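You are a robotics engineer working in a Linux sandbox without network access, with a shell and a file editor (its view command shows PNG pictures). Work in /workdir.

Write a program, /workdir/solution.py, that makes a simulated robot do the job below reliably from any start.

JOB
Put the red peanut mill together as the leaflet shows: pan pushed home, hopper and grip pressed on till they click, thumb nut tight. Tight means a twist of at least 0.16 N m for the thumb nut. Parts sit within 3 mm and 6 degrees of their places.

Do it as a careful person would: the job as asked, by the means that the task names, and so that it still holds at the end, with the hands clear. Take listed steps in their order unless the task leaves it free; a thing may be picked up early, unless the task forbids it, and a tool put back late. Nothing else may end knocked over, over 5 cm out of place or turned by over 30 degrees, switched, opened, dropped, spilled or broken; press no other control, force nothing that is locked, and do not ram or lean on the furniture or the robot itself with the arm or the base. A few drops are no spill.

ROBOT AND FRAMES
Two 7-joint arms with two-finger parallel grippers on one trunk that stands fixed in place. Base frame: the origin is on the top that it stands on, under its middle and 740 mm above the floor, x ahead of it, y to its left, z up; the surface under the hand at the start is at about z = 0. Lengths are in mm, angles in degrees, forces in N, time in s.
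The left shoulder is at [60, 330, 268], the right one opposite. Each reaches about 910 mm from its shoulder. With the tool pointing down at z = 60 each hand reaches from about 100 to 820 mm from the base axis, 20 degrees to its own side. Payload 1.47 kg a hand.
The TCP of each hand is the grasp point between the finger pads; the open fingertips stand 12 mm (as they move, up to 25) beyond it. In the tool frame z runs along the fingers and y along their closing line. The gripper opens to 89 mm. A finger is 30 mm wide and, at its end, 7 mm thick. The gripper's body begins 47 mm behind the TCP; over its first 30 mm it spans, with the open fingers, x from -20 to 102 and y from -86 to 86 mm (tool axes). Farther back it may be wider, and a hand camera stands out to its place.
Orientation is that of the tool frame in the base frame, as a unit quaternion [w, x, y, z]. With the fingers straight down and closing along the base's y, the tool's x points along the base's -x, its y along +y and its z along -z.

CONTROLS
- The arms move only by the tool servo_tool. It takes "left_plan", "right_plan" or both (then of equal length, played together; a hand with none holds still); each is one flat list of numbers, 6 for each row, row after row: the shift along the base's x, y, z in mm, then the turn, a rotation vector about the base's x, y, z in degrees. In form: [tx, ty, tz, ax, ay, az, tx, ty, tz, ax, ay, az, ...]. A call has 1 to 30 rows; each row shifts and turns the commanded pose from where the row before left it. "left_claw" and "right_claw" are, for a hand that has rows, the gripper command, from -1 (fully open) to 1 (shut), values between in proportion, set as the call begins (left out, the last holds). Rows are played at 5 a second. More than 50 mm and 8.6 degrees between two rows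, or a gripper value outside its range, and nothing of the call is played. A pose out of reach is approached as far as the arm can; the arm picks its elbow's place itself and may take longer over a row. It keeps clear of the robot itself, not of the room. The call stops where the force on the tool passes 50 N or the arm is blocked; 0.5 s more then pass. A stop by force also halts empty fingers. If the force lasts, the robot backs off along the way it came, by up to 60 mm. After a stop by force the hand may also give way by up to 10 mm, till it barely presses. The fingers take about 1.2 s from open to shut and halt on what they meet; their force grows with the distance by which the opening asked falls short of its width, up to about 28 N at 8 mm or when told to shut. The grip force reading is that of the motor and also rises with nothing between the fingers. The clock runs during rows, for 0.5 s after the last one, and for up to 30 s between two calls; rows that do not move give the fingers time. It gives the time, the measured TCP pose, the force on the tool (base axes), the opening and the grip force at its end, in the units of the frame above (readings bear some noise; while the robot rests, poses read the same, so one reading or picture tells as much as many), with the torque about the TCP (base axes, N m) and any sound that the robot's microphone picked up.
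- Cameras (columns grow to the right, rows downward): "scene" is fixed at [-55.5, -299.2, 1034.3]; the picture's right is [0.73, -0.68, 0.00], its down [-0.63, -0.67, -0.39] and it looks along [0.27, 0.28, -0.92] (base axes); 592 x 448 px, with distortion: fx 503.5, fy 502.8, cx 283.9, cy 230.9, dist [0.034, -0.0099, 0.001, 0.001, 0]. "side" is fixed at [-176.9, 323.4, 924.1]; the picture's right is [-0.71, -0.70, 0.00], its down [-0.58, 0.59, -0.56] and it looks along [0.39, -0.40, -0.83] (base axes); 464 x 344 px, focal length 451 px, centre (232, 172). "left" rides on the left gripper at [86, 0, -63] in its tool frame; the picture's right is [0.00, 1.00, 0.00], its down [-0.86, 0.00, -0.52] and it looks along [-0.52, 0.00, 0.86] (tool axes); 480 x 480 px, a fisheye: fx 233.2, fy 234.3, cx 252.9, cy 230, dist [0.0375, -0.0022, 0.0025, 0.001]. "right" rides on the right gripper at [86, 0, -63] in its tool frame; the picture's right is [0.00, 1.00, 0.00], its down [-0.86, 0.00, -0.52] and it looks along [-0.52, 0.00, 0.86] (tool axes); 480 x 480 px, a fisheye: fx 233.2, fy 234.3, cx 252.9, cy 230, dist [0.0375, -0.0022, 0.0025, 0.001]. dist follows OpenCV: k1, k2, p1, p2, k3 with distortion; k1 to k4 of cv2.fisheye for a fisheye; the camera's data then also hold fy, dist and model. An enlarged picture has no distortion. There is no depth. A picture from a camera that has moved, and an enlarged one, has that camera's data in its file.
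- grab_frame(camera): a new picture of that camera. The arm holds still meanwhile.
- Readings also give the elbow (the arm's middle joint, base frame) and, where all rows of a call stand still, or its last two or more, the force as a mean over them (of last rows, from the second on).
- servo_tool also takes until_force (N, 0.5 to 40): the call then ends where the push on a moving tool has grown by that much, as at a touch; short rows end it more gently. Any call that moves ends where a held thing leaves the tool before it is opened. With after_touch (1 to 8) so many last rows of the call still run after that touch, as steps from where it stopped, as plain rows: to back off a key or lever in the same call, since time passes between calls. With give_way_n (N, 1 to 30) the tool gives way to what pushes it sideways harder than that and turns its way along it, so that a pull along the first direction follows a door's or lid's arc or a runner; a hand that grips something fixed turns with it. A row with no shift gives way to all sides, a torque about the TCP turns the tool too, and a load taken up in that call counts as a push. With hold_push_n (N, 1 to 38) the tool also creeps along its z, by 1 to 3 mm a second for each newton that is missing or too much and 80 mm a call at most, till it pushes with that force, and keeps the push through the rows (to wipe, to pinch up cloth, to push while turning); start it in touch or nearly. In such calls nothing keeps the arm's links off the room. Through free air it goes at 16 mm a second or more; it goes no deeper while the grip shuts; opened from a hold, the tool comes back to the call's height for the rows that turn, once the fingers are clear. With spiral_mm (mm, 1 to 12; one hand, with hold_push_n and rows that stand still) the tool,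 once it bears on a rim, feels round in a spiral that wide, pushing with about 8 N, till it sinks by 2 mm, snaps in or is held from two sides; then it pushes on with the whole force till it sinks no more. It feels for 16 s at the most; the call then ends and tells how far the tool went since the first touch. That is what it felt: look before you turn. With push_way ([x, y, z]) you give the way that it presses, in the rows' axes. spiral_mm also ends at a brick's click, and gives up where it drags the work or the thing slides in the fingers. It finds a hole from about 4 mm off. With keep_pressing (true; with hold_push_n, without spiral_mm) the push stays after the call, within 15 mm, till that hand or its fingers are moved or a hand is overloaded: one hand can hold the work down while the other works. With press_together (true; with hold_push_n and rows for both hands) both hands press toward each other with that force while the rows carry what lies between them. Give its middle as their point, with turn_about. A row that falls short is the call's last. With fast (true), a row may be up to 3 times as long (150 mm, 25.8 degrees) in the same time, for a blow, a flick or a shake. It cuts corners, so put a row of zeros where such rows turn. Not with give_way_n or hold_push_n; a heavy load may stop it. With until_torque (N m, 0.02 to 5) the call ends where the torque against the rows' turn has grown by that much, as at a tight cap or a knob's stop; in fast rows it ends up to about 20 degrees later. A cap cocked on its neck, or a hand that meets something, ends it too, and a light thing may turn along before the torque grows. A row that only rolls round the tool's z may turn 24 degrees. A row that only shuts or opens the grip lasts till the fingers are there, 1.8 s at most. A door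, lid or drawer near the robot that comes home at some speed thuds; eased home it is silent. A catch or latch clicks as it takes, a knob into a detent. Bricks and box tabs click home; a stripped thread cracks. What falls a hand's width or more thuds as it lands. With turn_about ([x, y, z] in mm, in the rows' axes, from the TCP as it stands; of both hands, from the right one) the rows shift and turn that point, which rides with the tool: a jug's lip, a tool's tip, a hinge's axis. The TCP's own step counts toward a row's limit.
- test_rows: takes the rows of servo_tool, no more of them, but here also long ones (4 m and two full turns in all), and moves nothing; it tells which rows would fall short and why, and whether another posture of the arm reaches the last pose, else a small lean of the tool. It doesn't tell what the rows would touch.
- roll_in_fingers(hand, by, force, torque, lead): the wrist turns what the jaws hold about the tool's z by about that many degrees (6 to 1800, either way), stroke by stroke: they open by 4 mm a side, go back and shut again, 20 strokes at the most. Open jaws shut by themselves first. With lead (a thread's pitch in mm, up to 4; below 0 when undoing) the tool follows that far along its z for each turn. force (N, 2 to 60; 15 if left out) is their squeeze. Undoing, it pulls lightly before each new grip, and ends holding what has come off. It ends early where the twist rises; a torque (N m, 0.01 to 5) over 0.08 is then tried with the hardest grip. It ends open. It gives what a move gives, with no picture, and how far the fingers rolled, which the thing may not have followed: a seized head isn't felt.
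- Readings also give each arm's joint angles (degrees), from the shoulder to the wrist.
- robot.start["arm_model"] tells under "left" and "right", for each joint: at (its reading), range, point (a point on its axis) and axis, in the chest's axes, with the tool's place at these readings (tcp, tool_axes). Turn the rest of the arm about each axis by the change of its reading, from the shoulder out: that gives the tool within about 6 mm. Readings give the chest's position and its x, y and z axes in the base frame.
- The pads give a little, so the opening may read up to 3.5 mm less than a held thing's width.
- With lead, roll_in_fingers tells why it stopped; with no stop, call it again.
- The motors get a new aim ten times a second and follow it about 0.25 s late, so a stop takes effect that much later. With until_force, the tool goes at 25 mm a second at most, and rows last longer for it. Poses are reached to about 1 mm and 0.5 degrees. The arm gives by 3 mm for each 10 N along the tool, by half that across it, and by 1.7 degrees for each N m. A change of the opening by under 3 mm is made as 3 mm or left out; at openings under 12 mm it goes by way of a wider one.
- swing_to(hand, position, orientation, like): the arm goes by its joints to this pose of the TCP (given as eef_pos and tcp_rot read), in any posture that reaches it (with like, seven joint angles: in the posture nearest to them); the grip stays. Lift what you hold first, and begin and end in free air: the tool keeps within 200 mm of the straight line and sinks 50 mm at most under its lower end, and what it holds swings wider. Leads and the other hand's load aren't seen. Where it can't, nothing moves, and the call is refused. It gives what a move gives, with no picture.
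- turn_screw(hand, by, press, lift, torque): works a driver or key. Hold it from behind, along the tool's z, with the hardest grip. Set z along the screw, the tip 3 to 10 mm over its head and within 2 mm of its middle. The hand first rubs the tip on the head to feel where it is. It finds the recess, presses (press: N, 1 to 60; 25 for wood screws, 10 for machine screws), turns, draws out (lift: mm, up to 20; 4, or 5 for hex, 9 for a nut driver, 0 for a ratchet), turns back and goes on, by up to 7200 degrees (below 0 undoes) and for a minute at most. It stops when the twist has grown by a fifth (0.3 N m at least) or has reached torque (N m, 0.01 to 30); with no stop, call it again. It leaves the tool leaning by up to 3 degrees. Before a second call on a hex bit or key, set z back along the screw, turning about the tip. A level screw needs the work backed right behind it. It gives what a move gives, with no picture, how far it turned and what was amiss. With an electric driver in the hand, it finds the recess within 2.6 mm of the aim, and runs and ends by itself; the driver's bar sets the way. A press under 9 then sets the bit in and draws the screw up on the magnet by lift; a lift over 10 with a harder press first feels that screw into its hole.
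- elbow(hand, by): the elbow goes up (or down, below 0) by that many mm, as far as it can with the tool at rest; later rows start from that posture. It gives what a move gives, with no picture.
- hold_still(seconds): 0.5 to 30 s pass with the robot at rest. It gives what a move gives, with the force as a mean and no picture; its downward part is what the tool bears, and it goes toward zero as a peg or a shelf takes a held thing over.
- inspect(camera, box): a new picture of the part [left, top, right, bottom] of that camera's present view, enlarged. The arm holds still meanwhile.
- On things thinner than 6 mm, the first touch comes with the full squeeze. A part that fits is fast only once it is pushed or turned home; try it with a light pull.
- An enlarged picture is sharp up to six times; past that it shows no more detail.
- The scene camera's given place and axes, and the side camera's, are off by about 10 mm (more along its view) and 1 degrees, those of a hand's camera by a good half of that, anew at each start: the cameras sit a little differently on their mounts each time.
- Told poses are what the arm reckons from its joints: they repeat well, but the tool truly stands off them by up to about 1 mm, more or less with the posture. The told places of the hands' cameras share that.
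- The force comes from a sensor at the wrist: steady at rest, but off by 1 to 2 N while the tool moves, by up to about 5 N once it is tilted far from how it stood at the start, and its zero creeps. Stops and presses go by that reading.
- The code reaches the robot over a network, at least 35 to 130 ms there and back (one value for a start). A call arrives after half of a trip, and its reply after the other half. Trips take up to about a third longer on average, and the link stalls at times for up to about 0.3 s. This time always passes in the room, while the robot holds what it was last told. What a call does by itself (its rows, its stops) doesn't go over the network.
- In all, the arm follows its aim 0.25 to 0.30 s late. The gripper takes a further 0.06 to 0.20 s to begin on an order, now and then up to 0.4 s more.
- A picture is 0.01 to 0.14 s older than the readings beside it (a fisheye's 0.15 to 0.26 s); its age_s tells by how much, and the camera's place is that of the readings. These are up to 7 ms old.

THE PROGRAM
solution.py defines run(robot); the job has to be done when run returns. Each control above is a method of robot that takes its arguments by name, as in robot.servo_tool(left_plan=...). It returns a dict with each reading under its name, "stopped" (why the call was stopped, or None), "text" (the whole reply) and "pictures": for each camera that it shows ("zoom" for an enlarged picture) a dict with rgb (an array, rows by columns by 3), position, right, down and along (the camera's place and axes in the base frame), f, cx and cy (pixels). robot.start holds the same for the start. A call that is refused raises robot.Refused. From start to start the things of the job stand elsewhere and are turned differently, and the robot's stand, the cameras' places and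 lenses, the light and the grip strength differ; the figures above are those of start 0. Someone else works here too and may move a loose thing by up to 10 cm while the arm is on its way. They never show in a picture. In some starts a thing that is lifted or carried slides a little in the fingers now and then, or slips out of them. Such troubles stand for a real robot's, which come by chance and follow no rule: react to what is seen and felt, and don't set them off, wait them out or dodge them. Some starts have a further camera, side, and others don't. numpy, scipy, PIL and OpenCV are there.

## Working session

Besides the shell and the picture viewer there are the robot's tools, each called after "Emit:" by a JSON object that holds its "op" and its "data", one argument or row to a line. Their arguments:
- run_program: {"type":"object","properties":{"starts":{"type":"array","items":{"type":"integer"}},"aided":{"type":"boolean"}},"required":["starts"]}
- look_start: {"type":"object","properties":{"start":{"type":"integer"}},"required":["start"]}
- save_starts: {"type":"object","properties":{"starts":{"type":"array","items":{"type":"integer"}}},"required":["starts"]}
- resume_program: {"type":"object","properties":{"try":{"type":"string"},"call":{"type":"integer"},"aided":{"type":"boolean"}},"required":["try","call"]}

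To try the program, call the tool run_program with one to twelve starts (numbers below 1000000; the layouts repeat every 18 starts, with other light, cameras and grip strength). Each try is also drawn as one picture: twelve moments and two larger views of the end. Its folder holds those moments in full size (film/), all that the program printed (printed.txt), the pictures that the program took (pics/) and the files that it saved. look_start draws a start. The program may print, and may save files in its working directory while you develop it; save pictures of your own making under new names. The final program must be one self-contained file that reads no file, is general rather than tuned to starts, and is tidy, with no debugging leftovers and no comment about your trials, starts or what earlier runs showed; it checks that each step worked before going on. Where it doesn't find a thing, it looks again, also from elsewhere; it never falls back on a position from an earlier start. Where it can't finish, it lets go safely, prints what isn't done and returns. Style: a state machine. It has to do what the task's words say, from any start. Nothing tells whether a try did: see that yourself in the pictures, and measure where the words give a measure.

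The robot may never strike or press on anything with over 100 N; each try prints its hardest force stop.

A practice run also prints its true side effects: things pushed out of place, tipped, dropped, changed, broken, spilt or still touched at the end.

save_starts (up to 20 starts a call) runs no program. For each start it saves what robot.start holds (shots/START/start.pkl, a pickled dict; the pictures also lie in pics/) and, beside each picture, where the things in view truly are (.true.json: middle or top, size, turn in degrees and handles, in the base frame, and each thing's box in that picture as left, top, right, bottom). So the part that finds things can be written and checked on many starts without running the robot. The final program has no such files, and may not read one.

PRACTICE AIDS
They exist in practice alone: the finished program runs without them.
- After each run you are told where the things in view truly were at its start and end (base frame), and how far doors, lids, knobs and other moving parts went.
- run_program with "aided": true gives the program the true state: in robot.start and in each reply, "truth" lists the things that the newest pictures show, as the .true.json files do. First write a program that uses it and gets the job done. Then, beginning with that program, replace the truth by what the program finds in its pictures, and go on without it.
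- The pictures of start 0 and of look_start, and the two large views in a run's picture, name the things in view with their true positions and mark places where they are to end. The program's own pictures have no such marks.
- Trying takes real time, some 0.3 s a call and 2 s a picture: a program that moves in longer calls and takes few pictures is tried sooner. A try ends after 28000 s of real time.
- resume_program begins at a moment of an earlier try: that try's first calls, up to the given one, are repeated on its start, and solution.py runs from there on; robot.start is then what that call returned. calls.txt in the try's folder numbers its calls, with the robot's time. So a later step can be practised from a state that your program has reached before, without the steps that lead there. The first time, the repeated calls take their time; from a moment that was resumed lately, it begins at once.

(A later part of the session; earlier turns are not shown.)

```bash
cd /workdir && wc -l src/*.py tools/*.py && ls runs | tail -20
```

```text
   103 src/a_head.py
   158 src/b1_shapes.py
    88 src/b2_models.py
   199 src/b3_vision.py
    88 src/c_arm.py
   107 src/d_rig.py
   157 src/e_space.py
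   103 src/f_find.py
    55 src/g1_world.py
    66 src/g2_locate.py
   134 src/h_scout.py
   238 src/i_plan.py
   165 src/j_work.py
   290 src/k_job.py
    40 tools/ba.py
    68 tools/base.py
    53 tools/dev.py
    58 tools/exp.py
    52 tools/exp2.py
    82 tools/exp3.py
    11 tools/h_lookup.py
   106 tools/harness.py
    31 tools/harness0.py
    14 tools/mont.py
    25 tools/ortho.py
    18 tools/sheet.py
    11 tools/show.py
    18 tools/t1.py
    10 tools/t2.py
    17 tools/t3.py
    37 tools/t4.py
    13 tools/t_find.py
    14 tools/t_find2.py
    17 tools/t_plan.py
    35 tools/tri.py
  2681 total
018_start7
018_start8
019_start10
019_start11
019_start12
019_start13
019_start15
019_start16
019_start17
019_start9
020_start11
021_start11
022_start10
022_start2
023_start1
023_start4
024_start1
025_start3
025_start8
grip0.npy
```

```bash
cd /workdir && cat src/a_head.py src/b1_shapes.py src/b2_models.py
```

```text
"""Assembles the peanut mill as its leaflet shows.

Lengths are in mm, angles in degrees, poses are 4 x 4 matrices in the robot's base frame.
"""
import functools
import itertools
from collections import Counter, namedtuple

import cv2
import numpy as np
from scipy.linalg import block_diag
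from scipy.ndimage import map_coordinates
from scipy.optimize import least_squares
from scipy.spatial.transform import Rotation

HANDS = ("left", "right")
EX, EY, EZ = np.eye(3)


def other(hand):
    return HANDS[hand == "left"]


def side(hand):
    return 1 if hand == "left" else -1


# ---------------------------------------------------------------- poses

def unit(v):
    v = np.asarray(v, float)
    return v / (np.linalg.norm(v, axis=-1, keepdims=True) + 1e-12)


def pose(position=(0, 0, 0), rotation=None):
    T = np.eye(4)
    T[:3, 3] = position
    if rotation is not None:
        T[:3, :3] = rotation
    return T


def shift(x=0.0, y=0.0, z=0.0):
    return pose((x, y, z))


def turn(axis, degrees, about=(0, 0, 0)):
    R = Rotation.from_rotvec(unit(axis) * degrees, degrees=True).as_matrix()
    return pose(np.asarray(about, float) - R @ about, R)


def inv(T):
    return pose(-T[:3, :3].T @ T[:3, 3], T[:3, :3].T)


def apply(T, points):
    return np.asarray(points, float) @ T[:3, :3].T + T[:3, 3]


def rotvec(R):
    return Rotation.from_matrix(R[..., :3, :3]).as_rotvec(degrees=True)


def twist(x):
    """The pose of a shift and a rotation vector in radians."""
    return pose(x[:3], Rotation.from_rotvec(x[3:6]).as_matrix())


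def angle(a, b):
    return float(np.degrees(np.arccos(np.clip(unit(a) @ unit(b), -1, 1))))


def heading(v):
    return float(np.degrees(np.arctan2(v[1], v[0])))


def wrap(degrees, period=360):
    return (degrees + period / 2) % period - period / 2


def gap(A, B):
    """The distance and the angle between two poses."""
    return (float(np.linalg.norm(A[:3, 3] - B[:3, 3])),
            float(np.linalg.norm(rotvec(A[:3, :3] @ B[:3, :3].T))))


def aligning(a, b, about=(0, 0, 0)):
    """The shortest turn that takes direction a to direction b."""
    axis = np.cross(a, b)
    if np.linalg.norm(axis) < 1e-9:
        axis = np.cross(a, (0.6, 0.48, 0.64))
    return turn(axis, angle(a, b), about)


def blend(A, B, s):
    R = Rotation.from_rotvec(s * rotvec(B[:3, :3] @ A[:3, :3].T), degrees=True).as_matrix()
    return pose(A[:3, 3] + s * (B[:3, 3] - A[:3, 3]), R @ A[:3, :3])


def tool_down(position, yaw=0.0, lean=0.0):
    """Fingers down; the camera looks toward yaw, and the tips lean that way."""
    return pose(position) @ turn(EZ, yaw) @ turn(EY, 180 - lean)


# ---------------------------------------------------------------- solid shapes

SMOOTH = np.cos(np.radians(21))


def arc(radius, start=0.0, end=360.0, centre=(0, 0), count=None):
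    count = count or max(4, int(abs(end - start) / 10) + 1)
    a = np.radians(np.linspace(start, end, count, endpoint=abs(end - start) < 360))
    return np.c_[np.cos(a), np.sin(a)] * radius + centre


def rectangle(x0, x1, y0, y1):
    return np.array([(x0, y0), (x1, y0), (x1, y1), (x0, y1)], float)


def along_loop(loop, spacing):
    """Evenly spaced points of a closed polygon, and its direction there."""
    steps = np.roll(loop, -1, 0) - loop
    ends = np.cumsum(np.linalg.norm(steps, axis=1))
    count = max(4, int(ends[-1] / spacing))
    s = (np.arange(count) + 0.5) * ends[-1] / count
    i = np.searchsorted(ends, s)
    return loop[i] + steps[i] - unit(steps[i]) * (ends[i] - s)[:, None], unit(steps[i])


def corners(loop):
    steps = unit(np.roll(loop, -1, 0) - loop)
    return loop[np.sum(steps * np.roll(steps, 1, 0), 1) < SMOOTH]


class Outline:
    """The signed distance to a flat figure: one polygon less the others."""

    def __init__(self, loops):
        self.loops = [np.asarray(loop, float) for loop in loops]
        self.low, self.high = self.loops[0].min(0) - 12, self.loops[0].max(0) + 12
        self.cell = max(0.2, (self.high - self.low).max() / 700)
        mask = np.zeros(np.ceil((self.high - self.low) / self.cell).astype(int)[::-1] + 1, np.uint8)
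        for i, loop in enumerate(self.loops):
            cv2.fillPoly(mask, [np.round((loop - self.low) / self.cell * 16).astype(np.int32)], int(i == 0), shift=4)
        outside, inside = (cv2.distanceTransform(m, cv2.DIST_L2, 0) for m in (1 - mask, mask))
        self.field = (outside - inside + mask) * self.cell

    def distance(self, uv):
        near = np.clip(uv, self.low, self.high)
        value = map_coordinates(self.field, ((near - self.low) / self.cell).T[::-1], order=1, mode="nearest")
        beyond = np.maximum(np.abs(uv - (self.low + self.high) / 2) - (self.high - self.low) / 2 + 12, 0)
        return np.where(np.any(near != uv, 1), np.maximum(value, np.hypot(*beyond.T)), value)


class Prism:
    def __init__(self, loops, bottom, top, edges=True):
        self.outline, self.bottom, self.top, self.edges = Outline(loops), bottom, top, edges
        self.box = np.r_[self.outline.low + 12, bottom], np.r_[self.outline.high - 12, top]

    def distance(self, p):
        a, b = self.outline.distance(p[:, :2]), np.maximum(self.bottom - p[:, 2], p[:, 2] - self.top)
        return np.where((a > 0) & (b > 0), np.hypot(a, b), np.maximum(a, b))

    def creases(self, spacing):
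        """Rows of a point and the edge's direction."""
        heights = along_loop(np.array([(0, self.bottom), (0, self.top)], float), spacing)[0][:, 1]
        for loop in self.outline.loops:
            points, ways = along_loop(loop, spacing)
            yield from ([*p, z, *w, 0] for z in (self.bottom, self.top) for p, w in zip(points, ways))
            yield from ([*c, z, 0, 0, 1] for c in corners(loop) for z in heights[:len(heights) // 2])

    def contours(self, eye, spacing):
        return np.zeros((0, 6))


class Lathe:
    """A counter-clockwise profile of (radius, height), spun about an upright axis."""

    def __init__(self, profile, centre=(0, 0), edges=True):
        self.profile, self.centre, self.edges = np.array(profile, float), np.array(centre, float), edges
        self.outline = Outline([np.where(self.profile == (0, np.nan), -3, self.profile)])
        radius, top = self.profile.max(0)
        self.box = np.r_[self.centre - radius, self.profile[:, 1].min()], np.r_[self.centre + radius, top]

    def distance(self, p):
        return self.outline.distance(np.c_[np.hypot(*(p[:, :2] - self.centre).T), p[:, 2]])

    def creases(self, spacing):
        for radius, z in corners(self.profile):
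            if radius:
                ring = arc(1, count=max(12, int(2 * np.pi * radius / spacing)))
                yield from ([*(self.centre + radius * c), z, -c[1], c[0], 0] for c in ring)

    def contours(self, eye, spacing):
        """Where the surface turns away from the eye."""
        points, ways = along_loop(self.profile, spacing)
        keep = (points[:, 0] > 0) & (ways[:, 1] > 0.05)
        (r, z), (nz, nr) = points[keep].T, (ways[keep] * (-1, 1)).T
        side = eye[:2] - self.centre
        cos = (nr * r - nz * (eye[2] - z)) / (nr * np.hypot(*side) + 1e-9)
        r, z, nr, nz, cos = (np.tile(v[np.abs(cos) < 1], 2) for v in (r, z, nr, nz, cos))
        a = np.arctan2(side[1], side[0]) + np.arccos(cos) * np.repeat((1, -1), len(cos) // 2)
        out = np.c_[np.cos(a), np.sin(a)]
        p = np.c_[self.centre + out * r[:, None], z]
        rows = [np.c_[p, unit(np.cross(np.c_[out * nr[:, None], nz], p - eye))]]
        steps = unit(np.roll(self.profile, -1, 0) - self.profile)
        for (r, z), below, above in zip(self.profile, np.roll(steps, 1, 0), steps):
            if r and SMOOTH <= below @ above:
                out = arc(1, count=int(2 * np.pi * r / spacing))
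                p = np.c_[self.centre + out * r, np.full(len(out), z)]
                facing = [np.sum(np.c_[out * w[1], np.full(len(out), -w[0])] * (eye - p), 1) for w in (below, above)]
                rows.append(np.c_[p, -out[:, 1], out[:, 0], 0 * p[:, 2]][facing[0] * facing[1] < 0])
        return np.vstack(rows)


def block(x0, x1, y0, y1, z0, z1, edges=True):
    return Prism([rectangle(x0, x1, y0, y1)], z0, z1, edges)


class Body:
    """A union of shapes, with the edges that it shows to a camera."""

    def __init__(self, shapes, spacing=1.5):
        self.shapes, self.spacing = shapes, spacing
        self.low = np.min([s.box[0] for s in shapes], 0)
        self.high = np.max([s.box[1] for s in shapes], 0)
        self.centre, self.radius = (self.low + self.high) / 2, np.linalg.norm(self.high - self.low) / 2
        rows = np.array([row for s in shapes if s.edges for row in s.creases(spacing)], float).reshape(-1, 6)
        a = unit(np.cross(rows[:, 3:], (0.36, 0.48, 0.8)))
        ring = arc(max(0.9, spacing / 4), 3, 363, count=32)
        around = rows[:, None, :3] + ring[:, :1] * a[:, None] + ring[:, 1:] * np.cross(rows[:, 3:], a)[:, None]
        filled = (self.distance(around.reshape(-1, 3), 2) < 0.08).reshape(-1, 32).sum(1)
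        self.creases = rows[(np.abs(filled - 17) > 2) & (filled < 29)]

    def distance(self, p, limit=60.0):
        """The signed distance of points, cut off at the limit."""
        d = np.full(len(p), float(limit))
        close = np.flatnonzero(np.all((p > self.low - limit) & (p < self.high + limit), 1))
        for shape in self.shapes if len(close) else ():
            near = close[np.all((p[close] > shape.box[0] - limit) & (p[close] < shape.box[1] + limit), 1)]
            if len(near):
                d[near] = np.minimum(d[near], shape.distance(p[near]))
        return d

    def hides(self, points, eye, depth=0.35):
        """Whether the body lies between each point and the eye."""
        ways = unit(eye - points)
        middle = np.sum((self.centre - points) * ways, 1)
        half = np.sqrt(np.maximum(0, self.radius ** 2 + middle ** 2 - np.sum((self.centre - points) ** 2, 1)))
        first = np.maximum(middle - half, 0.6)
        last = np.minimum(middle + half, np.linalg.norm(eye - points, axis=1) - 12)
        hit = np.flatnonzero((half > 0) & (last > first))
        s = first[hit, None] + (last - first)[hit, None] * np.linspace(0, 1, 48) ** 1.5
        samples = points[hit, None] + s[..., None] * ways[hit, None]
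        hidden = np.zeros(len(points), bool)
        hidden[hit] = (self.distance(samples.reshape(-1, 3), 1) < -depth).reshape(-1, 48).any(1)
        return hidden

    def edges(self, eye):
        """Rows of a point and a direction, whether they are hidden or not."""
        return np.vstack([self.creases] + [s.contours(eye, self.spacing) for s in self.shapes if s.edges])

# ---------------------------------------------------------------- the mill, its parts and its surroundings
# A part's origin is on its underside, on its axis. The mill's front is its -y.

BOARD_TOP = 8.0
ROD_TOP = 164.5
CRANK_THROW = 75.0


def mill_body():
    plate = np.vstack([arc(14, a, a + 90, c) for a, c in
                       ((0, (48, 41)), (90, (-48, 41)), (180, (-48, -81)), (270, (48, -81)))])
    wall = np.array([(27.3, 36), (27.3, -33), (30.3, -40), (39, -40), (39, 43)])
    outlets = [arc(4.5, centre=c, count=20) for c in arc(14.5, count=4)]
    socket = np.vstack([arc(33, 10.1, 169.9, count=20), arc(26.1, 167.2, 12.8, count=20)])
    return Body([Prism([plate], 0, 10), Prism([np.vstack([wall, wall[::-1] * (-1, 1)])], 10, 54),
                 Prism([rectangle(-39, 39, -40, 43)] + outlets, 54, 62),
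                 Prism([socket], 62, 74), Prism([-socket], 62, 74),
                 Lathe([(0, 62), (3, 62), (3, ROD_TOP - 1), (2, ROD_TOP), (0, ROD_TOP)])], 2.5)


def pan_body():
    outer = [(-26, 0), (26, 0), (26, 72), (23, 75), (-23, 75), (-26, 72)]
    return Body([Prism([outer, rectangle(-23.1, 23.1, 3, 71)], 4, 36), Prism([outer], 0, 4),
                 block(-7, 7, -30, 0, 9, 35)], 2.0)


def auger_body():
    return Body([Lathe([(3.3, 0), (16.2, 0), (17.2, 1), (17.2, 4), (9.4, 24), (9.4, 81.3), (3.3, 81.3)]),
                 Lathe([(3.3, 81), (6.6, 81), (6.6, 91), (3.3, 91)], edges=False),
                 Lathe([(4, 28), (15.3, 28), (15.3, 55), (4, 55)], edges=False)])


def crank_body():
    outline = np.vstack([arc(14.5, 28.9, 331.1, count=30), arc(11, -140.5, 140.5, (CRANK_THROW, 0), count=28)])
    return Body([Prism([outline, rectangle(-6.8, 6.8, -6.8, 6.8)], 0, 10),
                 Lathe([(0, 10), (4, 10), (4, 24.8), (2.8, 26), (0, 26)], (CRANK_THROW, 0))])


BODIES = {
    "mill": mill_body(),
    "pan": pan_body(),
    "burr": Body([Lathe([(18, 0), (24.5, 0), (25.5, 1), (25.5, 22.8), (24.3, 24), (21.4, 24)]),
                  block(24, 33.6, -5, 5, 0, 11.2), block(-33.6, -24, -5, 5, 0, 11.2)]),
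    "auger": auger_body(),
    "hopper": Body([Lathe([(25.9, 0), (29.5, 0), (29.5, 56), (25.9, 56)])], 2.0),
    "cover": Body([Lathe([(10, 0), (24.4, 0), (25.4, 1), (25.4, 7), (29.5, 7), (29.5, 16.5), (28, 18), (10, 18)])]),
    "crank": crank_body(),
    "nut": Body([Lathe([(3.3, 0), (9, 0), (9, 4), (13.4, 4), (13.4, 15), (3.3, 15)])], 1.0),
    "grip": Body([Lathe([(0, 17), (4.3, 17), (4.3, 0), (12, 0), (12, 18), (14.5, 24), (14.5, 30.5), (13.6, 33.2),
                         (12, 35.2), (9.6, 36.6), (6, 38), (0, 38)])], 1.0),
    "board": Body([block(-310, 310, -140, 140, 0, BOARD_TOP)], 12.0),
    "fittings": Body([block(125, 135, 30, 80, BOARD_TOP, 16), block(175, 185, 30, 80, BOARD_TOP, 16),
                      Lathe([(0, BOARD_TOP), (2.8, BOARD_TOP), (2.8, 24), (0, 24)], (215, -70))]),
    "leaflet": Body([Prism([[(0, 0), (193, 0), (150, 263), (146, 265)]], -210, 210)], 12.0),
}

# The square at the auger's top, which takes the crank.
SQUARE = Body([block(-6.5, 6.5, -6.5, 6.5, 81.3, 89.8), block(-5.3, 5.3, -5.3, 5.3, 89, 91)], 0.6)

# The table, the robot's stand and the feet of its arms, in the base frame.
TABLE = Body([block(-90, 900, -900, 900, -40, 0, False)])
STAND = Body([Lathe([(0, 0), (52, 0), (52, 50), (36, 76), (24, 100), (0, 100)]), block(-115, 80, -27, 27, 100, 121),
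              Lathe([(0, 120), (20, 120), (24, 300), (45, 700), (0, 700)], (-14, 0))], 4.0)
FOOT = Body([Lathe([(0, 0), (64, 0), (64, 10), (50, 10), (50, 320), (0, 320)])], 4.0)

# Where each part belongs, in the mill's frame.
SEATS = {"mill": shift(), "pan": shift(0, -39, 10), "burr": shift(z=62), "auger": shift(z=62), "hopper": shift(z=74),
         "cover": shift(z=123), "crank": shift(z=143.3), "nut": shift(z=154), "grip": shift(CRANK_THROW, 0, 154)}


# ---------------------------------------------------------------- the gripper, in the tool's frame

FULL_OPENING = 88.8
FINGER = Body([block(-15.5, 15.5, 0.3, 7.5, -38, 0.3, False), block(-12, 12, 6, 13, -50, -7, False),
               block(-15, 15, 3, 45, -85, -38, False)])
PALM = Body([block(-26, 33, -56, 56, -150, -44, False)])


def fingertip(opening):
    """How far the fingertips stand beyond the TCP."""
    return float(np.sqrt(54.7 ** 2 - (opening / 2 - 9.4) ** 2) - 30)


def gripper_screens(tool, opening):
    finger = shift(0, opening / 2, fingertip(opening))
    return [(FINGER, tool @ finger), (FINGER, tool @ turn(EZ, 180) @ finger), (PALM, tool)]
```

```bash
cd /workdir && cat src/b3_vision.py src/c_arm.py src/d_rig.py
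```

```text
# ---------------------------------------------------------------- pictures and pose fitting

class View:
    """A picture with its camera's pose, and what of the robot stands in front of the lens."""

    def __init__(self, picture, camera, screens=()):
        self.rgb, self.camera, self.screens = picture["rgb"], camera, list(screens)
        self.focal = np.array([picture["f"], picture.get("fy", picture["f"])])
        self.middle = np.array([picture["cx"], picture["cy"]])
        self.fisheye = picture["dist"] if picture.get("model") == "fisheye" else None
        self.cache = {}

    @property
    def eye(self):
        return self.camera[:3, 3]

    def project(self, points):
        p = (np.atleast_2d(points) - self.eye) @ self.camera[:3, :3]
        if self.fisheye is None:
            return p[:, :2] / np.maximum(p[:, 2:], 1) * self.focal + self.middle
        r = np.hypot(p[:, 0], p[:, 1]) + 1e-9
        t = np.arctan2(r, p[:, 2])
        bent = t * np.polyval([*self.fisheye[::-1], 1], t * t)
        return p[:, :2] * (bent / r)[:, None] * self.focal + self.middle

    def covers(self, uv, border=3):
        inside = np.all((uv > border) & (uv < np.array(self.rgb.shape[1::-1]) - 1 - border), 1)
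        if self.fisheye is not None:
            inside &= np.linalg.norm((uv - self.middle) / self.focal, axis=1) < 1.08
        return inside

    def scale(self, point):
        """Pixels for each mm at a point."""
        return self.focal[0] / np.linalg.norm(point - self.eye)

    def tones(self):
        return np.log(self.rgb.astype(np.float32) + 30)

    def slopes(self, blur):
        """The picture's gradients and their noise."""
        if blur not in self.cache:
            smooth = cv2.GaussianBlur(self.tones(), (0, 0), blur)
            gx, gy = (cv2.Sobel(smooth, cv2.CV_32F, *d, scale=blur / 8) for d in ((1, 0), (0, 1)))
            noise = np.median(np.sqrt(np.sum(gx[::3, ::3] ** 2 + gy[::3, ::3] ** 2, 2)))
            self.cache[blur] = gx, gy, float(np.clip(noise, 0.003, 0.012))
        return self.cache[blur]

    def profiles(self, uv, normals, offsets, blur):
        """How clear an edge crosses each normal at each offset, from 0 to 1."""
        gx, gy, noise = self.slopes(blur)
        at = (uv[:, None] + offsets[:, None] * normals[:, None]).astype(np.float32)
        gx, gy = (cv2.remap(g, at, None, cv2.INTER_LINEAR) for g in (gx, gy))
        nx, ny = normals.T[:, :, None, None]
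        across, along = np.sum((gx * nx + gy * ny) ** 2, 2), np.sum((gx * ny - gy * nx) ** 2, 2)
        strength = np.sqrt(np.maximum(0, across - 4 * along - noise ** 2))
        return np.sqrt(across), strength / (strength + 4 * noise)


def visible_edges(pieces, T, view, others=(), most=900):
    """Edge points and directions, in the base frame, of pieces (body, pose) that move with T."""
    placed = [(body, T @ at) for body, at in pieces]
    found = []
    for body, at in placed:
        rows = body.edges(apply(inv(at), view.eye))
        points, ways = apply(at, rows[:, :3]), rows[:, 3:] @ at[:3, :3].T
        keep = np.flatnonzero(view.covers(view.project(points)) &
                              (np.abs(np.sum(unit(points - view.eye) * ways, 1)) < 0.97))
        keep = keep[np.linspace(0, len(keep) - 1, min(most, len(keep))).astype(int)]
        for cover, where in placed + list(others) + view.screens:
            back = inv(where)
            keep = keep[~cover.hides(apply(back, points[keep]), apply(back, view.eye))]
        found.append(np.c_[points, ways][keep])
    return np.vstack(found)


class Trace:
    """The edges that one view shows near a model's edges, and how the model's edges move with its pose."""

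    def __init__(self, view, rows, pivot, reach):
        points = rows[:, :3]
        self.scale = view.scale(points.mean(0))
        self.uv = view.project(points)
        flow = np.stack([view.project(points + 0.1 * e) - self.uv for e in np.eye(3)], 2) * 10
        normals = unit(np.einsum("nij,nj->ni", flow, rows[:, 3:]))[:, ::-1] * (1, -1)
        push = np.einsum("ni,nij->nj", normals, flow)
        self.jacobian = np.c_[push, np.cross(points - pivot, push)]
        span = max(4.0, reach * self.scale)
        self.step = 2.0 if span > 45 else 1.0
        self.offsets = np.arange(-np.ceil(span / self.step), np.ceil(span / self.step) + 1) * self.step
        height, clear = view.profiles(self.uv, normals, self.offsets, 1.8 if span > 45 else 1.1)
        before, here, after = height[:, :-2], height[:, 1:-1], height[:, 2:]
        peak = (here > before) & (here >= after)
        self.peaks = np.pad(clear[:, 1:-1] * peak, ((0, 0), (1, 1)))
        exact = self.offsets[1:-1] + self.step * (after - before) / (2 * np.maximum(2 * here - before - after, 1e-9))
        best = np.argsort(-self.peaks[:, 1:-1], 1)[:, :7]
        self.places = np.take_along_axis(exact * peak, best, 1)
        self.weights = np.take_along_axis(self.peaks[:, 1:-1], best, 1)

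    def merits(self, moves, width):
        """For many small moves of the model, how near its edges come to those of the picture."""
        near = np.exp(-0.5 * ((self.offsets[:, None, None] - self.places) / max(width * self.scale, 1)) ** 2)
        table = (near * self.weights).max(2)
        table[[0, -1]] = 0
        index = np.clip(np.rint((moves @ self.jacobian.T - self.offsets[0]) / self.step), 0, len(table) - 1)
        return table[index.astype(int), np.arange(table.shape[1])].mean(1)

    def pull(self, move, width):
        """The weight and the miss in pixels of each edge point."""
        miss = self.places - (self.jacobian @ move)[:, None]
        width = max(width * self.scale, 0.7)
        near = self.weights * np.exp(-0.5 * (miss / width) ** 2)
        total = near.sum(1) + 1e-9
        return total / (total + 0.15) / (width ** 2 + 1), np.sum(near * miss, 1) / total

    def support(self, move):
        miss = self.places - (self.jacobian @ move)[:, None]
        return (self.weights * np.exp(-0.5 * (miss / max(0.4 * self.scale, 0.9)) ** 2)).max(1).mean()


class Fit:
    """The pose at which a model's edges match those of some views."""

    def __init__(self, pieces, guess, views, spread, others=(), pivot=None, play=0.5, frame=np.eye(4)):
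        """spread: how far the guess may be off, in mm along and degrees about the axes of the frame."""
        self.pose, self.score, self.scores, self.points, self.information = guess, 0.0, [0.0], 0, np.zeros((6, 6))
        centre = pieces[0][0].centre if pivot is None else pivot
        sigma = np.r_[spread[:3], np.radians(spread[3:])] + 1e-4
        wide = min(30.0, 2 * (sigma[:3].max() + 0.6 * pieces[0][0].radius * sigma[3:].max()))
        scatter = np.kron(np.eye(2), frame[:3, :3]) * sigma
        prior = np.linalg.inv(scatter @ scatter.T)
        stages = (max(wide, 4.0), 250), (max(wide / 3, 3.0), 400), (2.5, 700), (1.5, 900)
        for stage, (reach, most) in enumerate(stages):
            self.pivot = apply(self.pose, centre)
            seen = [(view, visible_edges(pieces, self.pose, view, others, most)) for view in views]
            traces = [Trace(view, rows, self.pivot, reach) for view, rows in seen if len(rows) > 12]
            if not traces:
                return
            off = np.r_[self.pivot - apply(guess, centre), np.radians(rotvec(self.pose @ inv(guess)))]
            if stage < 2:
                move = self.explore(traces, off, prior, scatter / (1 + 1.5 * stage), reach)
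                moves = self.settle(traces, move, off, prior, play, (reach / 12, reach / 20))
            else:
                moves = self.settle(traces, np.zeros(6), off, prior, play, (reach / 3.5, reach / 5, reach / 8))
            self.pose = pose(self.pivot) @ twist(moves[0]) @ pose(-self.pivot) @ self.pose
        self.scores = [trace.support(move) for trace, move in zip(traces, moves[1:])]
        counts = [len(trace.uv) for trace in traces]
        self.score, self.points = float(np.average(self.scores, weights=np.minimum(counts, 100))), sum(counts)

    @staticmethod
    def explore(traces, off, prior, scatter, reach):
        """A random search that narrows down on the best moves."""
        random = np.random.default_rng(0)
        best = np.zeros((1, 6))
        for count, narrow, width in ((1500, 1.0, 1 / 7), (700, 0.35, 1 / 11), (500, 0.15, 1 / 18)):
            moves = np.vstack([best, best[np.arange(count) % len(best)] +
                               random.normal(size=(count, 6)) @ scatter.T * narrow])
            merit = np.mean([trace.merits(moves, reach * width) for trace in traces], 0)
            best = moves[np.argsort(0.002 * np.sum((moves + off) @ prior * (moves + off), 1) - merit)[:20]]
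        return best[0]

    def settle(self, traces, move, off, prior, play, widths):
        """Weighted least squares; each camera may stand off its told place by about the play."""
        size = 6 + 3 * len(traces)
        x = np.r_[move, np.zeros(size - 6)]
        prior = block_diag(prior, np.eye(size - 6) / (play if len(traces) > 1 else 1e-3) ** 2)
        maps = [np.c_[np.eye(6), np.eye(6, 3) @ np.eye(3, size - 6, 3 * i)] for i in range(len(traces))]
        for width in np.repeat(widths, 4):
            H, g = np.zeros((size, size)), np.zeros(size)
            for trace, M in zip(traces, maps):
                weight, miss = trace.pull(M @ x, width)
                J = trace.jacobian @ M
                H, g = H + 0.4 * J.T @ (J * weight[:, None]), g + 0.4 * J.T @ (weight * miss)
            x = x + np.linalg.solve(H + prior, g - prior @ (x + np.r_[off, np.zeros(size - 6)]))
        self.information = H[:6, :6]
        return [x[:6]] + [M @ x for M in maps]


def solve_mount(sightings, mount, mill):
    """A camera's true pose on its hand and the mill's pose, from the mill's fits in views from several sides.

    A sighting is the tool's pose and the fit that was made with the camera on the given mount.
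    """
    def unpack(x):
        return mount @ twist(x[:6]), pose(x[6:9]) @ mill @ turn(EZ, np.degrees(x[9]))

    def misses(x):
        truly, place = unpack(x)
        found = [x[:3] / 6, x[3:6] / 0.012, [(place[2, 3] - BOARD_TOP) / 0.4]]
        for tool, fit in sightings:
            drift = tool @ mount @ inv(truly) @ inv(tool) @ place @ inv(fit.pose)
            miss = np.r_[apply(drift, fit.pivot) - fit.pivot, np.radians(rotvec(drift))]
            doubt = np.linalg.inv(fit.information + 1e-6 * np.eye(6)) * 9 + np.diag([0.5] * 3 + [0.002] * 3) ** 2
            found.append(np.linalg.solve(np.linalg.cholesky(doubt), miss))
        return np.concatenate(found)

    result = least_squares(misses, np.zeros(10), loss="soft_l1", x_scale=[1, 1, 1, .005, .005, .005, 1, 1, 1, .005])
    return *unpack(result.x), float(np.sqrt(np.mean(result.fun ** 2)))


# ---------------------------------------------------------------- arm kinematics

class Arm:
    """Forward and inverse kinematics of one arm, for many postures at once."""

    EASY = np.array([45.0, -15.0, -10.0, 120.0, 0.0, 80.0, 0.0])
    STIFFNESS = np.array([0.15, 0.6, 1.0, 0.3, 0.7, 0.3, 0.05])
    LIMITS = np.array([(-120, 170), (-105, 105), (-170, 170), (20, 174), (-175, 175), (-70, 140), (-175, 175)]).T
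    SEEDS = np.array([[0, -20, 0, 125, 0, 80, 0], [50, -50, -60, 125, -40, 80, 0], [-50, -50, 60, 125, 40, 80, 0],
                      [0, -10, 0, 150, 100, 60, 0], [0, -10, 0, 150, -100, 60, 0],
                      [0, -10, 0, 155, 150, -30, 0], [0, -10, 0, 155, -150, -30, 0]], float)

    def __init__(self, model, chest):
        self.at = np.array(model["at"])
        self.low, self.high = np.clip(np.array(model["range"]).T, *self.LIMITS)
        self.points = apply(chest, model["point"])
        self.axes = unit(model["axis"]) @ chest[:3, :3].T
        u, _, v = np.linalg.svd(np.array(model["tool_axes"]).T)
        self.tool = chest @ pose(model["tcp"], u @ v)
        self.cross = np.array([np.cross(a, np.eye(3)).T for a in self.axes])

    def chain(self, q):
        """The tool's poses, and the points and axes of the joints."""
        q = np.radians(np.atleast_2d(q) - self.at)
        R, t = np.tile(np.eye(3), (len(q), 1, 1)), np.zeros((len(q), 3))
        points, axes = [], []
        for i, K in enumerate(self.cross):
            points.append(R @ self.points[i] + t)
            axes.append(R @ self.axes[i])
            s, c = np.sin(q[:, i])[:, None, None], np.cos(q[:, i])[:, None, None]
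            R = R @ (np.eye(3) + s * K + (1 - c) * (K @ K))
            t = points[-1] - R @ self.points[i]
        T = np.tile(np.eye(4), (len(q), 1, 1))
        T[:, :3, :3], T[:, :3, 3] = R, t
        return T @ self.tool, np.stack(points, 1), np.stack(axes, 1)

    def margin(self, q):
        return np.minimum(q - self.low, self.high - q).min(-1)

    def solve(self, goals, q, steps=25, relax=0.0):
        """Postures for the goals, starting from q; relax draws them toward an easy one."""
        q = np.array(np.broadcast_to(q, (max(len(goals), len(np.atleast_2d(q))), 7)), float)
        for step in range(steps + 1):
            T, points, axes = self.chain(q)
            swing = rotvec(goals[:, :3, :3] @ T[:, :3, :3].transpose(0, 2, 1))
            error = np.c_[(goals[:, :3, 3] - T[:, :3, 3]) / 4, swing]
            size = np.linalg.norm(error, axis=1)
            if step == steps or (not relax and size.max() < 0.05):
                return q, size < 0.3
            arms = np.cross(axes, T[:, None, :3, 3] - points) * np.radians(1) / 4
            J = np.concatenate([arms, axes], 2).transpose(0, 2, 1)
            pull = np.zeros_like(q)
            if relax and step < steps - 4:
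                pull = self.STIFFNESS * (self.EASY - q) * 0.25
                pull += np.maximum(0, self.low + 22 - q) - np.maximum(0, q - self.high + 22)
                pull = np.clip(pull * relax, -12, 12)
            error = error * np.minimum(1, 35 / (size + 1e-9))[:, None] - np.einsum("nij,nj->ni", J, pull)
            x = np.linalg.solve(J @ J.transpose(0, 2, 1) + 0.003 * np.eye(6), error[..., None])[..., 0]
            q = np.clip(q + pull + np.einsum("nij,ni->nj", J, x), self.low + 1, self.high - 1)

    def postures(self, goals):
        """Several postures for each goal: the goals' indices and the joint angles."""
        index = np.repeat(np.arange(len(goals)), len(self.SEEDS))
        q = np.tile(self.SEEDS, (len(goals), 1))
        wrist = goals[index, :3, 3] - 200 * goals[index, :3, 2] - self.points[0]
        q[:, 0] += np.degrees(np.arctan2(wrist[:, 1], wrist[:, 0])) * self.axes[0, 2]
        T, _, axes = self.chain(q)
        across, wanted = T[:, :3, 0], goals[index, :3, 0]
        roll = np.arctan2(np.sum(np.cross(across, wanted) * axes[:, 6], 1), np.sum(across * wanted, 1))
        q[:, 6] = np.clip(np.degrees(roll), -150, 150)
        q, reached = self.solve(goals[index], q, 28, 1.0)
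        return index[reached], q[reached]

    def balls(self, q):
        """The tool's poses, and spheres round the links from the shoulder to the flange."""
        T, p, axes = self.chain(q)
        forearm, last = unit(axes[:, 4] * np.sum(axes[:, 4] * (p[:, 4] - p[:, 3]), 1)[:, None]), T[:, :3, 2]
        centres = ([p[:, 1] + t * (p[:, 2] - p[:, 1]) for t in (0, 0.35, 0.7)] + [p[:, 3]] +
                   [p[:, 4] - s * forearm for s in (290, 210, 135, 65, 0)] + [p[:, 6] - s * last for s in (95, 35)])
        radii = np.broadcast_to(np.array([80, 72, 68, 85, 62, 54, 52, 52, 58, 48, 46])[:, None], (len(T), 11, 1))
        return T, np.concatenate([np.stack(centres, 1), radii], 2)

    def strain(self, q):
        """How far a posture is from an easy one and how near to the joints' ends."""
        near = np.maximum(0, 25 - np.minimum(q - self.low, self.high - q))
        return (self.STIFFNESS * (q - self.EASY) ** 2).sum(-1) / 4000 + (near ** 2).sum(-1) / 150



# ---------------------------------------------------------------- the robot

class Trouble(Exception):
    """A step didn't go as planned."""


class Refusal(Trouble):
    """The robot wouldn't carry out a call."""


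class Moved(Trouble):
    """The mill isn't where it was last seen."""


def told_camera(picture):
    u, _, v = np.linalg.svd(np.c_[picture["right"], picture["down"], picture["along"]])
    return pose(picture["position"], u @ v)


class Rig:
    """The robot's controls and latest readings, in terms of poses."""

    def __init__(self, robot):
        self.robot, self.now, self.heard = robot, robot.start, ""
        chest = pose(self.now["chest position"], np.array(self.now["chest axes"]).T)
        self.arms = {hand: Arm(self.now["arm_model"][hand], chest) for hand in HANDS}
        self.lenses = {hand: self.now["pictures"][hand] for hand in HANDS}
        self.mounts = {hand: inv(self.tool(hand)) @ told_camera(self.lenses[hand]) for hand in HANDS}
        self.aims = {hand: self.tool(hand) for hand in HANDS}
        self.settled = False

    def call(self, name, **arguments):
        try:
            reply = getattr(self.robot, name)(**arguments)
        except self.robot.Refused as refusal:
            raise Refusal(f"{name} was refused: {refusal}") from None
        if "left_eef_pos" in reply:
            self.now = reply
        self.heard += reply["text"]
        return reply

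    def tool(self, hand):
        w, x, y, z = self.now[hand + "_tcp_rot"]
        return pose(self.now[hand + "_eef_pos"], Rotation.from_quat((x, y, z, w)).as_matrix())

    def joints(self, hand):
        return np.array(self.now[hand + "_joint angles"], float)

    def opening(self, hand):
        return float(np.clip(self.now[hand + "_width"], 0, FULL_OPENING))

    def force(self, hand):
        return np.array(self.now[hand + "_force"], float)

    def rows(self, hand, rows, **options):
        """Plays the rows; tells whether they were stopped."""
        self.settled = False
        return bool(self.call("servo_tool", **{hand + "_plan": np.ravel(rows).tolist()}, **options)["stopped"])

    def step(self, hand, offset, swing=(0, 0, 0), speed=100.0, **options):
        """Shifts and turns the commanded pose; tells whether that was stopped."""
        count = max(1, int(np.ceil(max(np.linalg.norm(offset) * 5 / speed, np.linalg.norm(swing) / 6))))
        row = np.r_[offset, swing] / count
        stopped = any(self.rows(hand, [row] * min(30, count - done), **options) for done in range(0, count, 30))
        aim = self.aims[hand]
        aim = pose(aim[:3, 3] + offset, turn(swing, np.linalg.norm(swing))[:3, :3] @ aim[:3, :3])
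        self.aims[hand] = self.tool(hand) if stopped else aim
        return stopped

    def move(self, hand, goal, speed=100.0, **options):
        """Goes straight to a pose, making up for some of the last miss; tells whether it was stopped."""
        here = self.aims[hand] = blend(self.aims[hand], self.tool(hand), 0.3)
        return self.step(hand, goal[:3, 3] - here[:3, 3], rotvec(goal @ inv(here)), speed, **options)

    def swing(self, hand, posture):
        goal = self.arms[hand].chain(posture)[0][0]
        x, y, z, w = Rotation.from_matrix(goal[:3, :3]).as_quat().tolist()
        self.settled = False
        reply = self.call("swing_to", hand=hand, position=goal[:3, 3].tolist(), orientation=[w, x, y, z],
                          like=posture.tolist())
        self.aims[hand] = goal
        if gap(self.tool(hand), goal)[0] > 5:
            self.aims[hand] = self.tool(hand)
            raise Trouble(f"the {hand} arm was held up: {reply['stopped']}")

    def jaws(self, hand, opening):
        self.rows(hand, np.zeros(6), **{hand + "_claw": float(np.clip(1 - 2 * opening / FULL_OPENING, -1, 1))})

    def rest(self):
        if not self.settled:
            self.call("hold_still", seconds=0.5)
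        self.settled = True

    def look(self, hand, point, radius):
        """An enlarged picture of the surroundings of a point."""
        self.rest()
        tool = self.tool(hand)
        lens = View(self.lenses[hand], tool @ self.mounts[hand])
        size = np.array(lens.rgb.shape[1::-1])
        half = np.clip(radius * lens.scale(point), size.min() / 12, size.min() / 3.6)
        middle = np.clip(lens.project(point)[0], half, size - half)
        box = np.rint(np.r_[middle - half, middle + half]).astype(int).tolist()
        picture = self.call("inspect", camera=hand, box=box)["pictures"]["zoom"]
        screens = [screen for each in HANDS for screen in gripper_screens(self.tool(each), self.opening(each))]
        return View(picture, lens.camera, screens)
```

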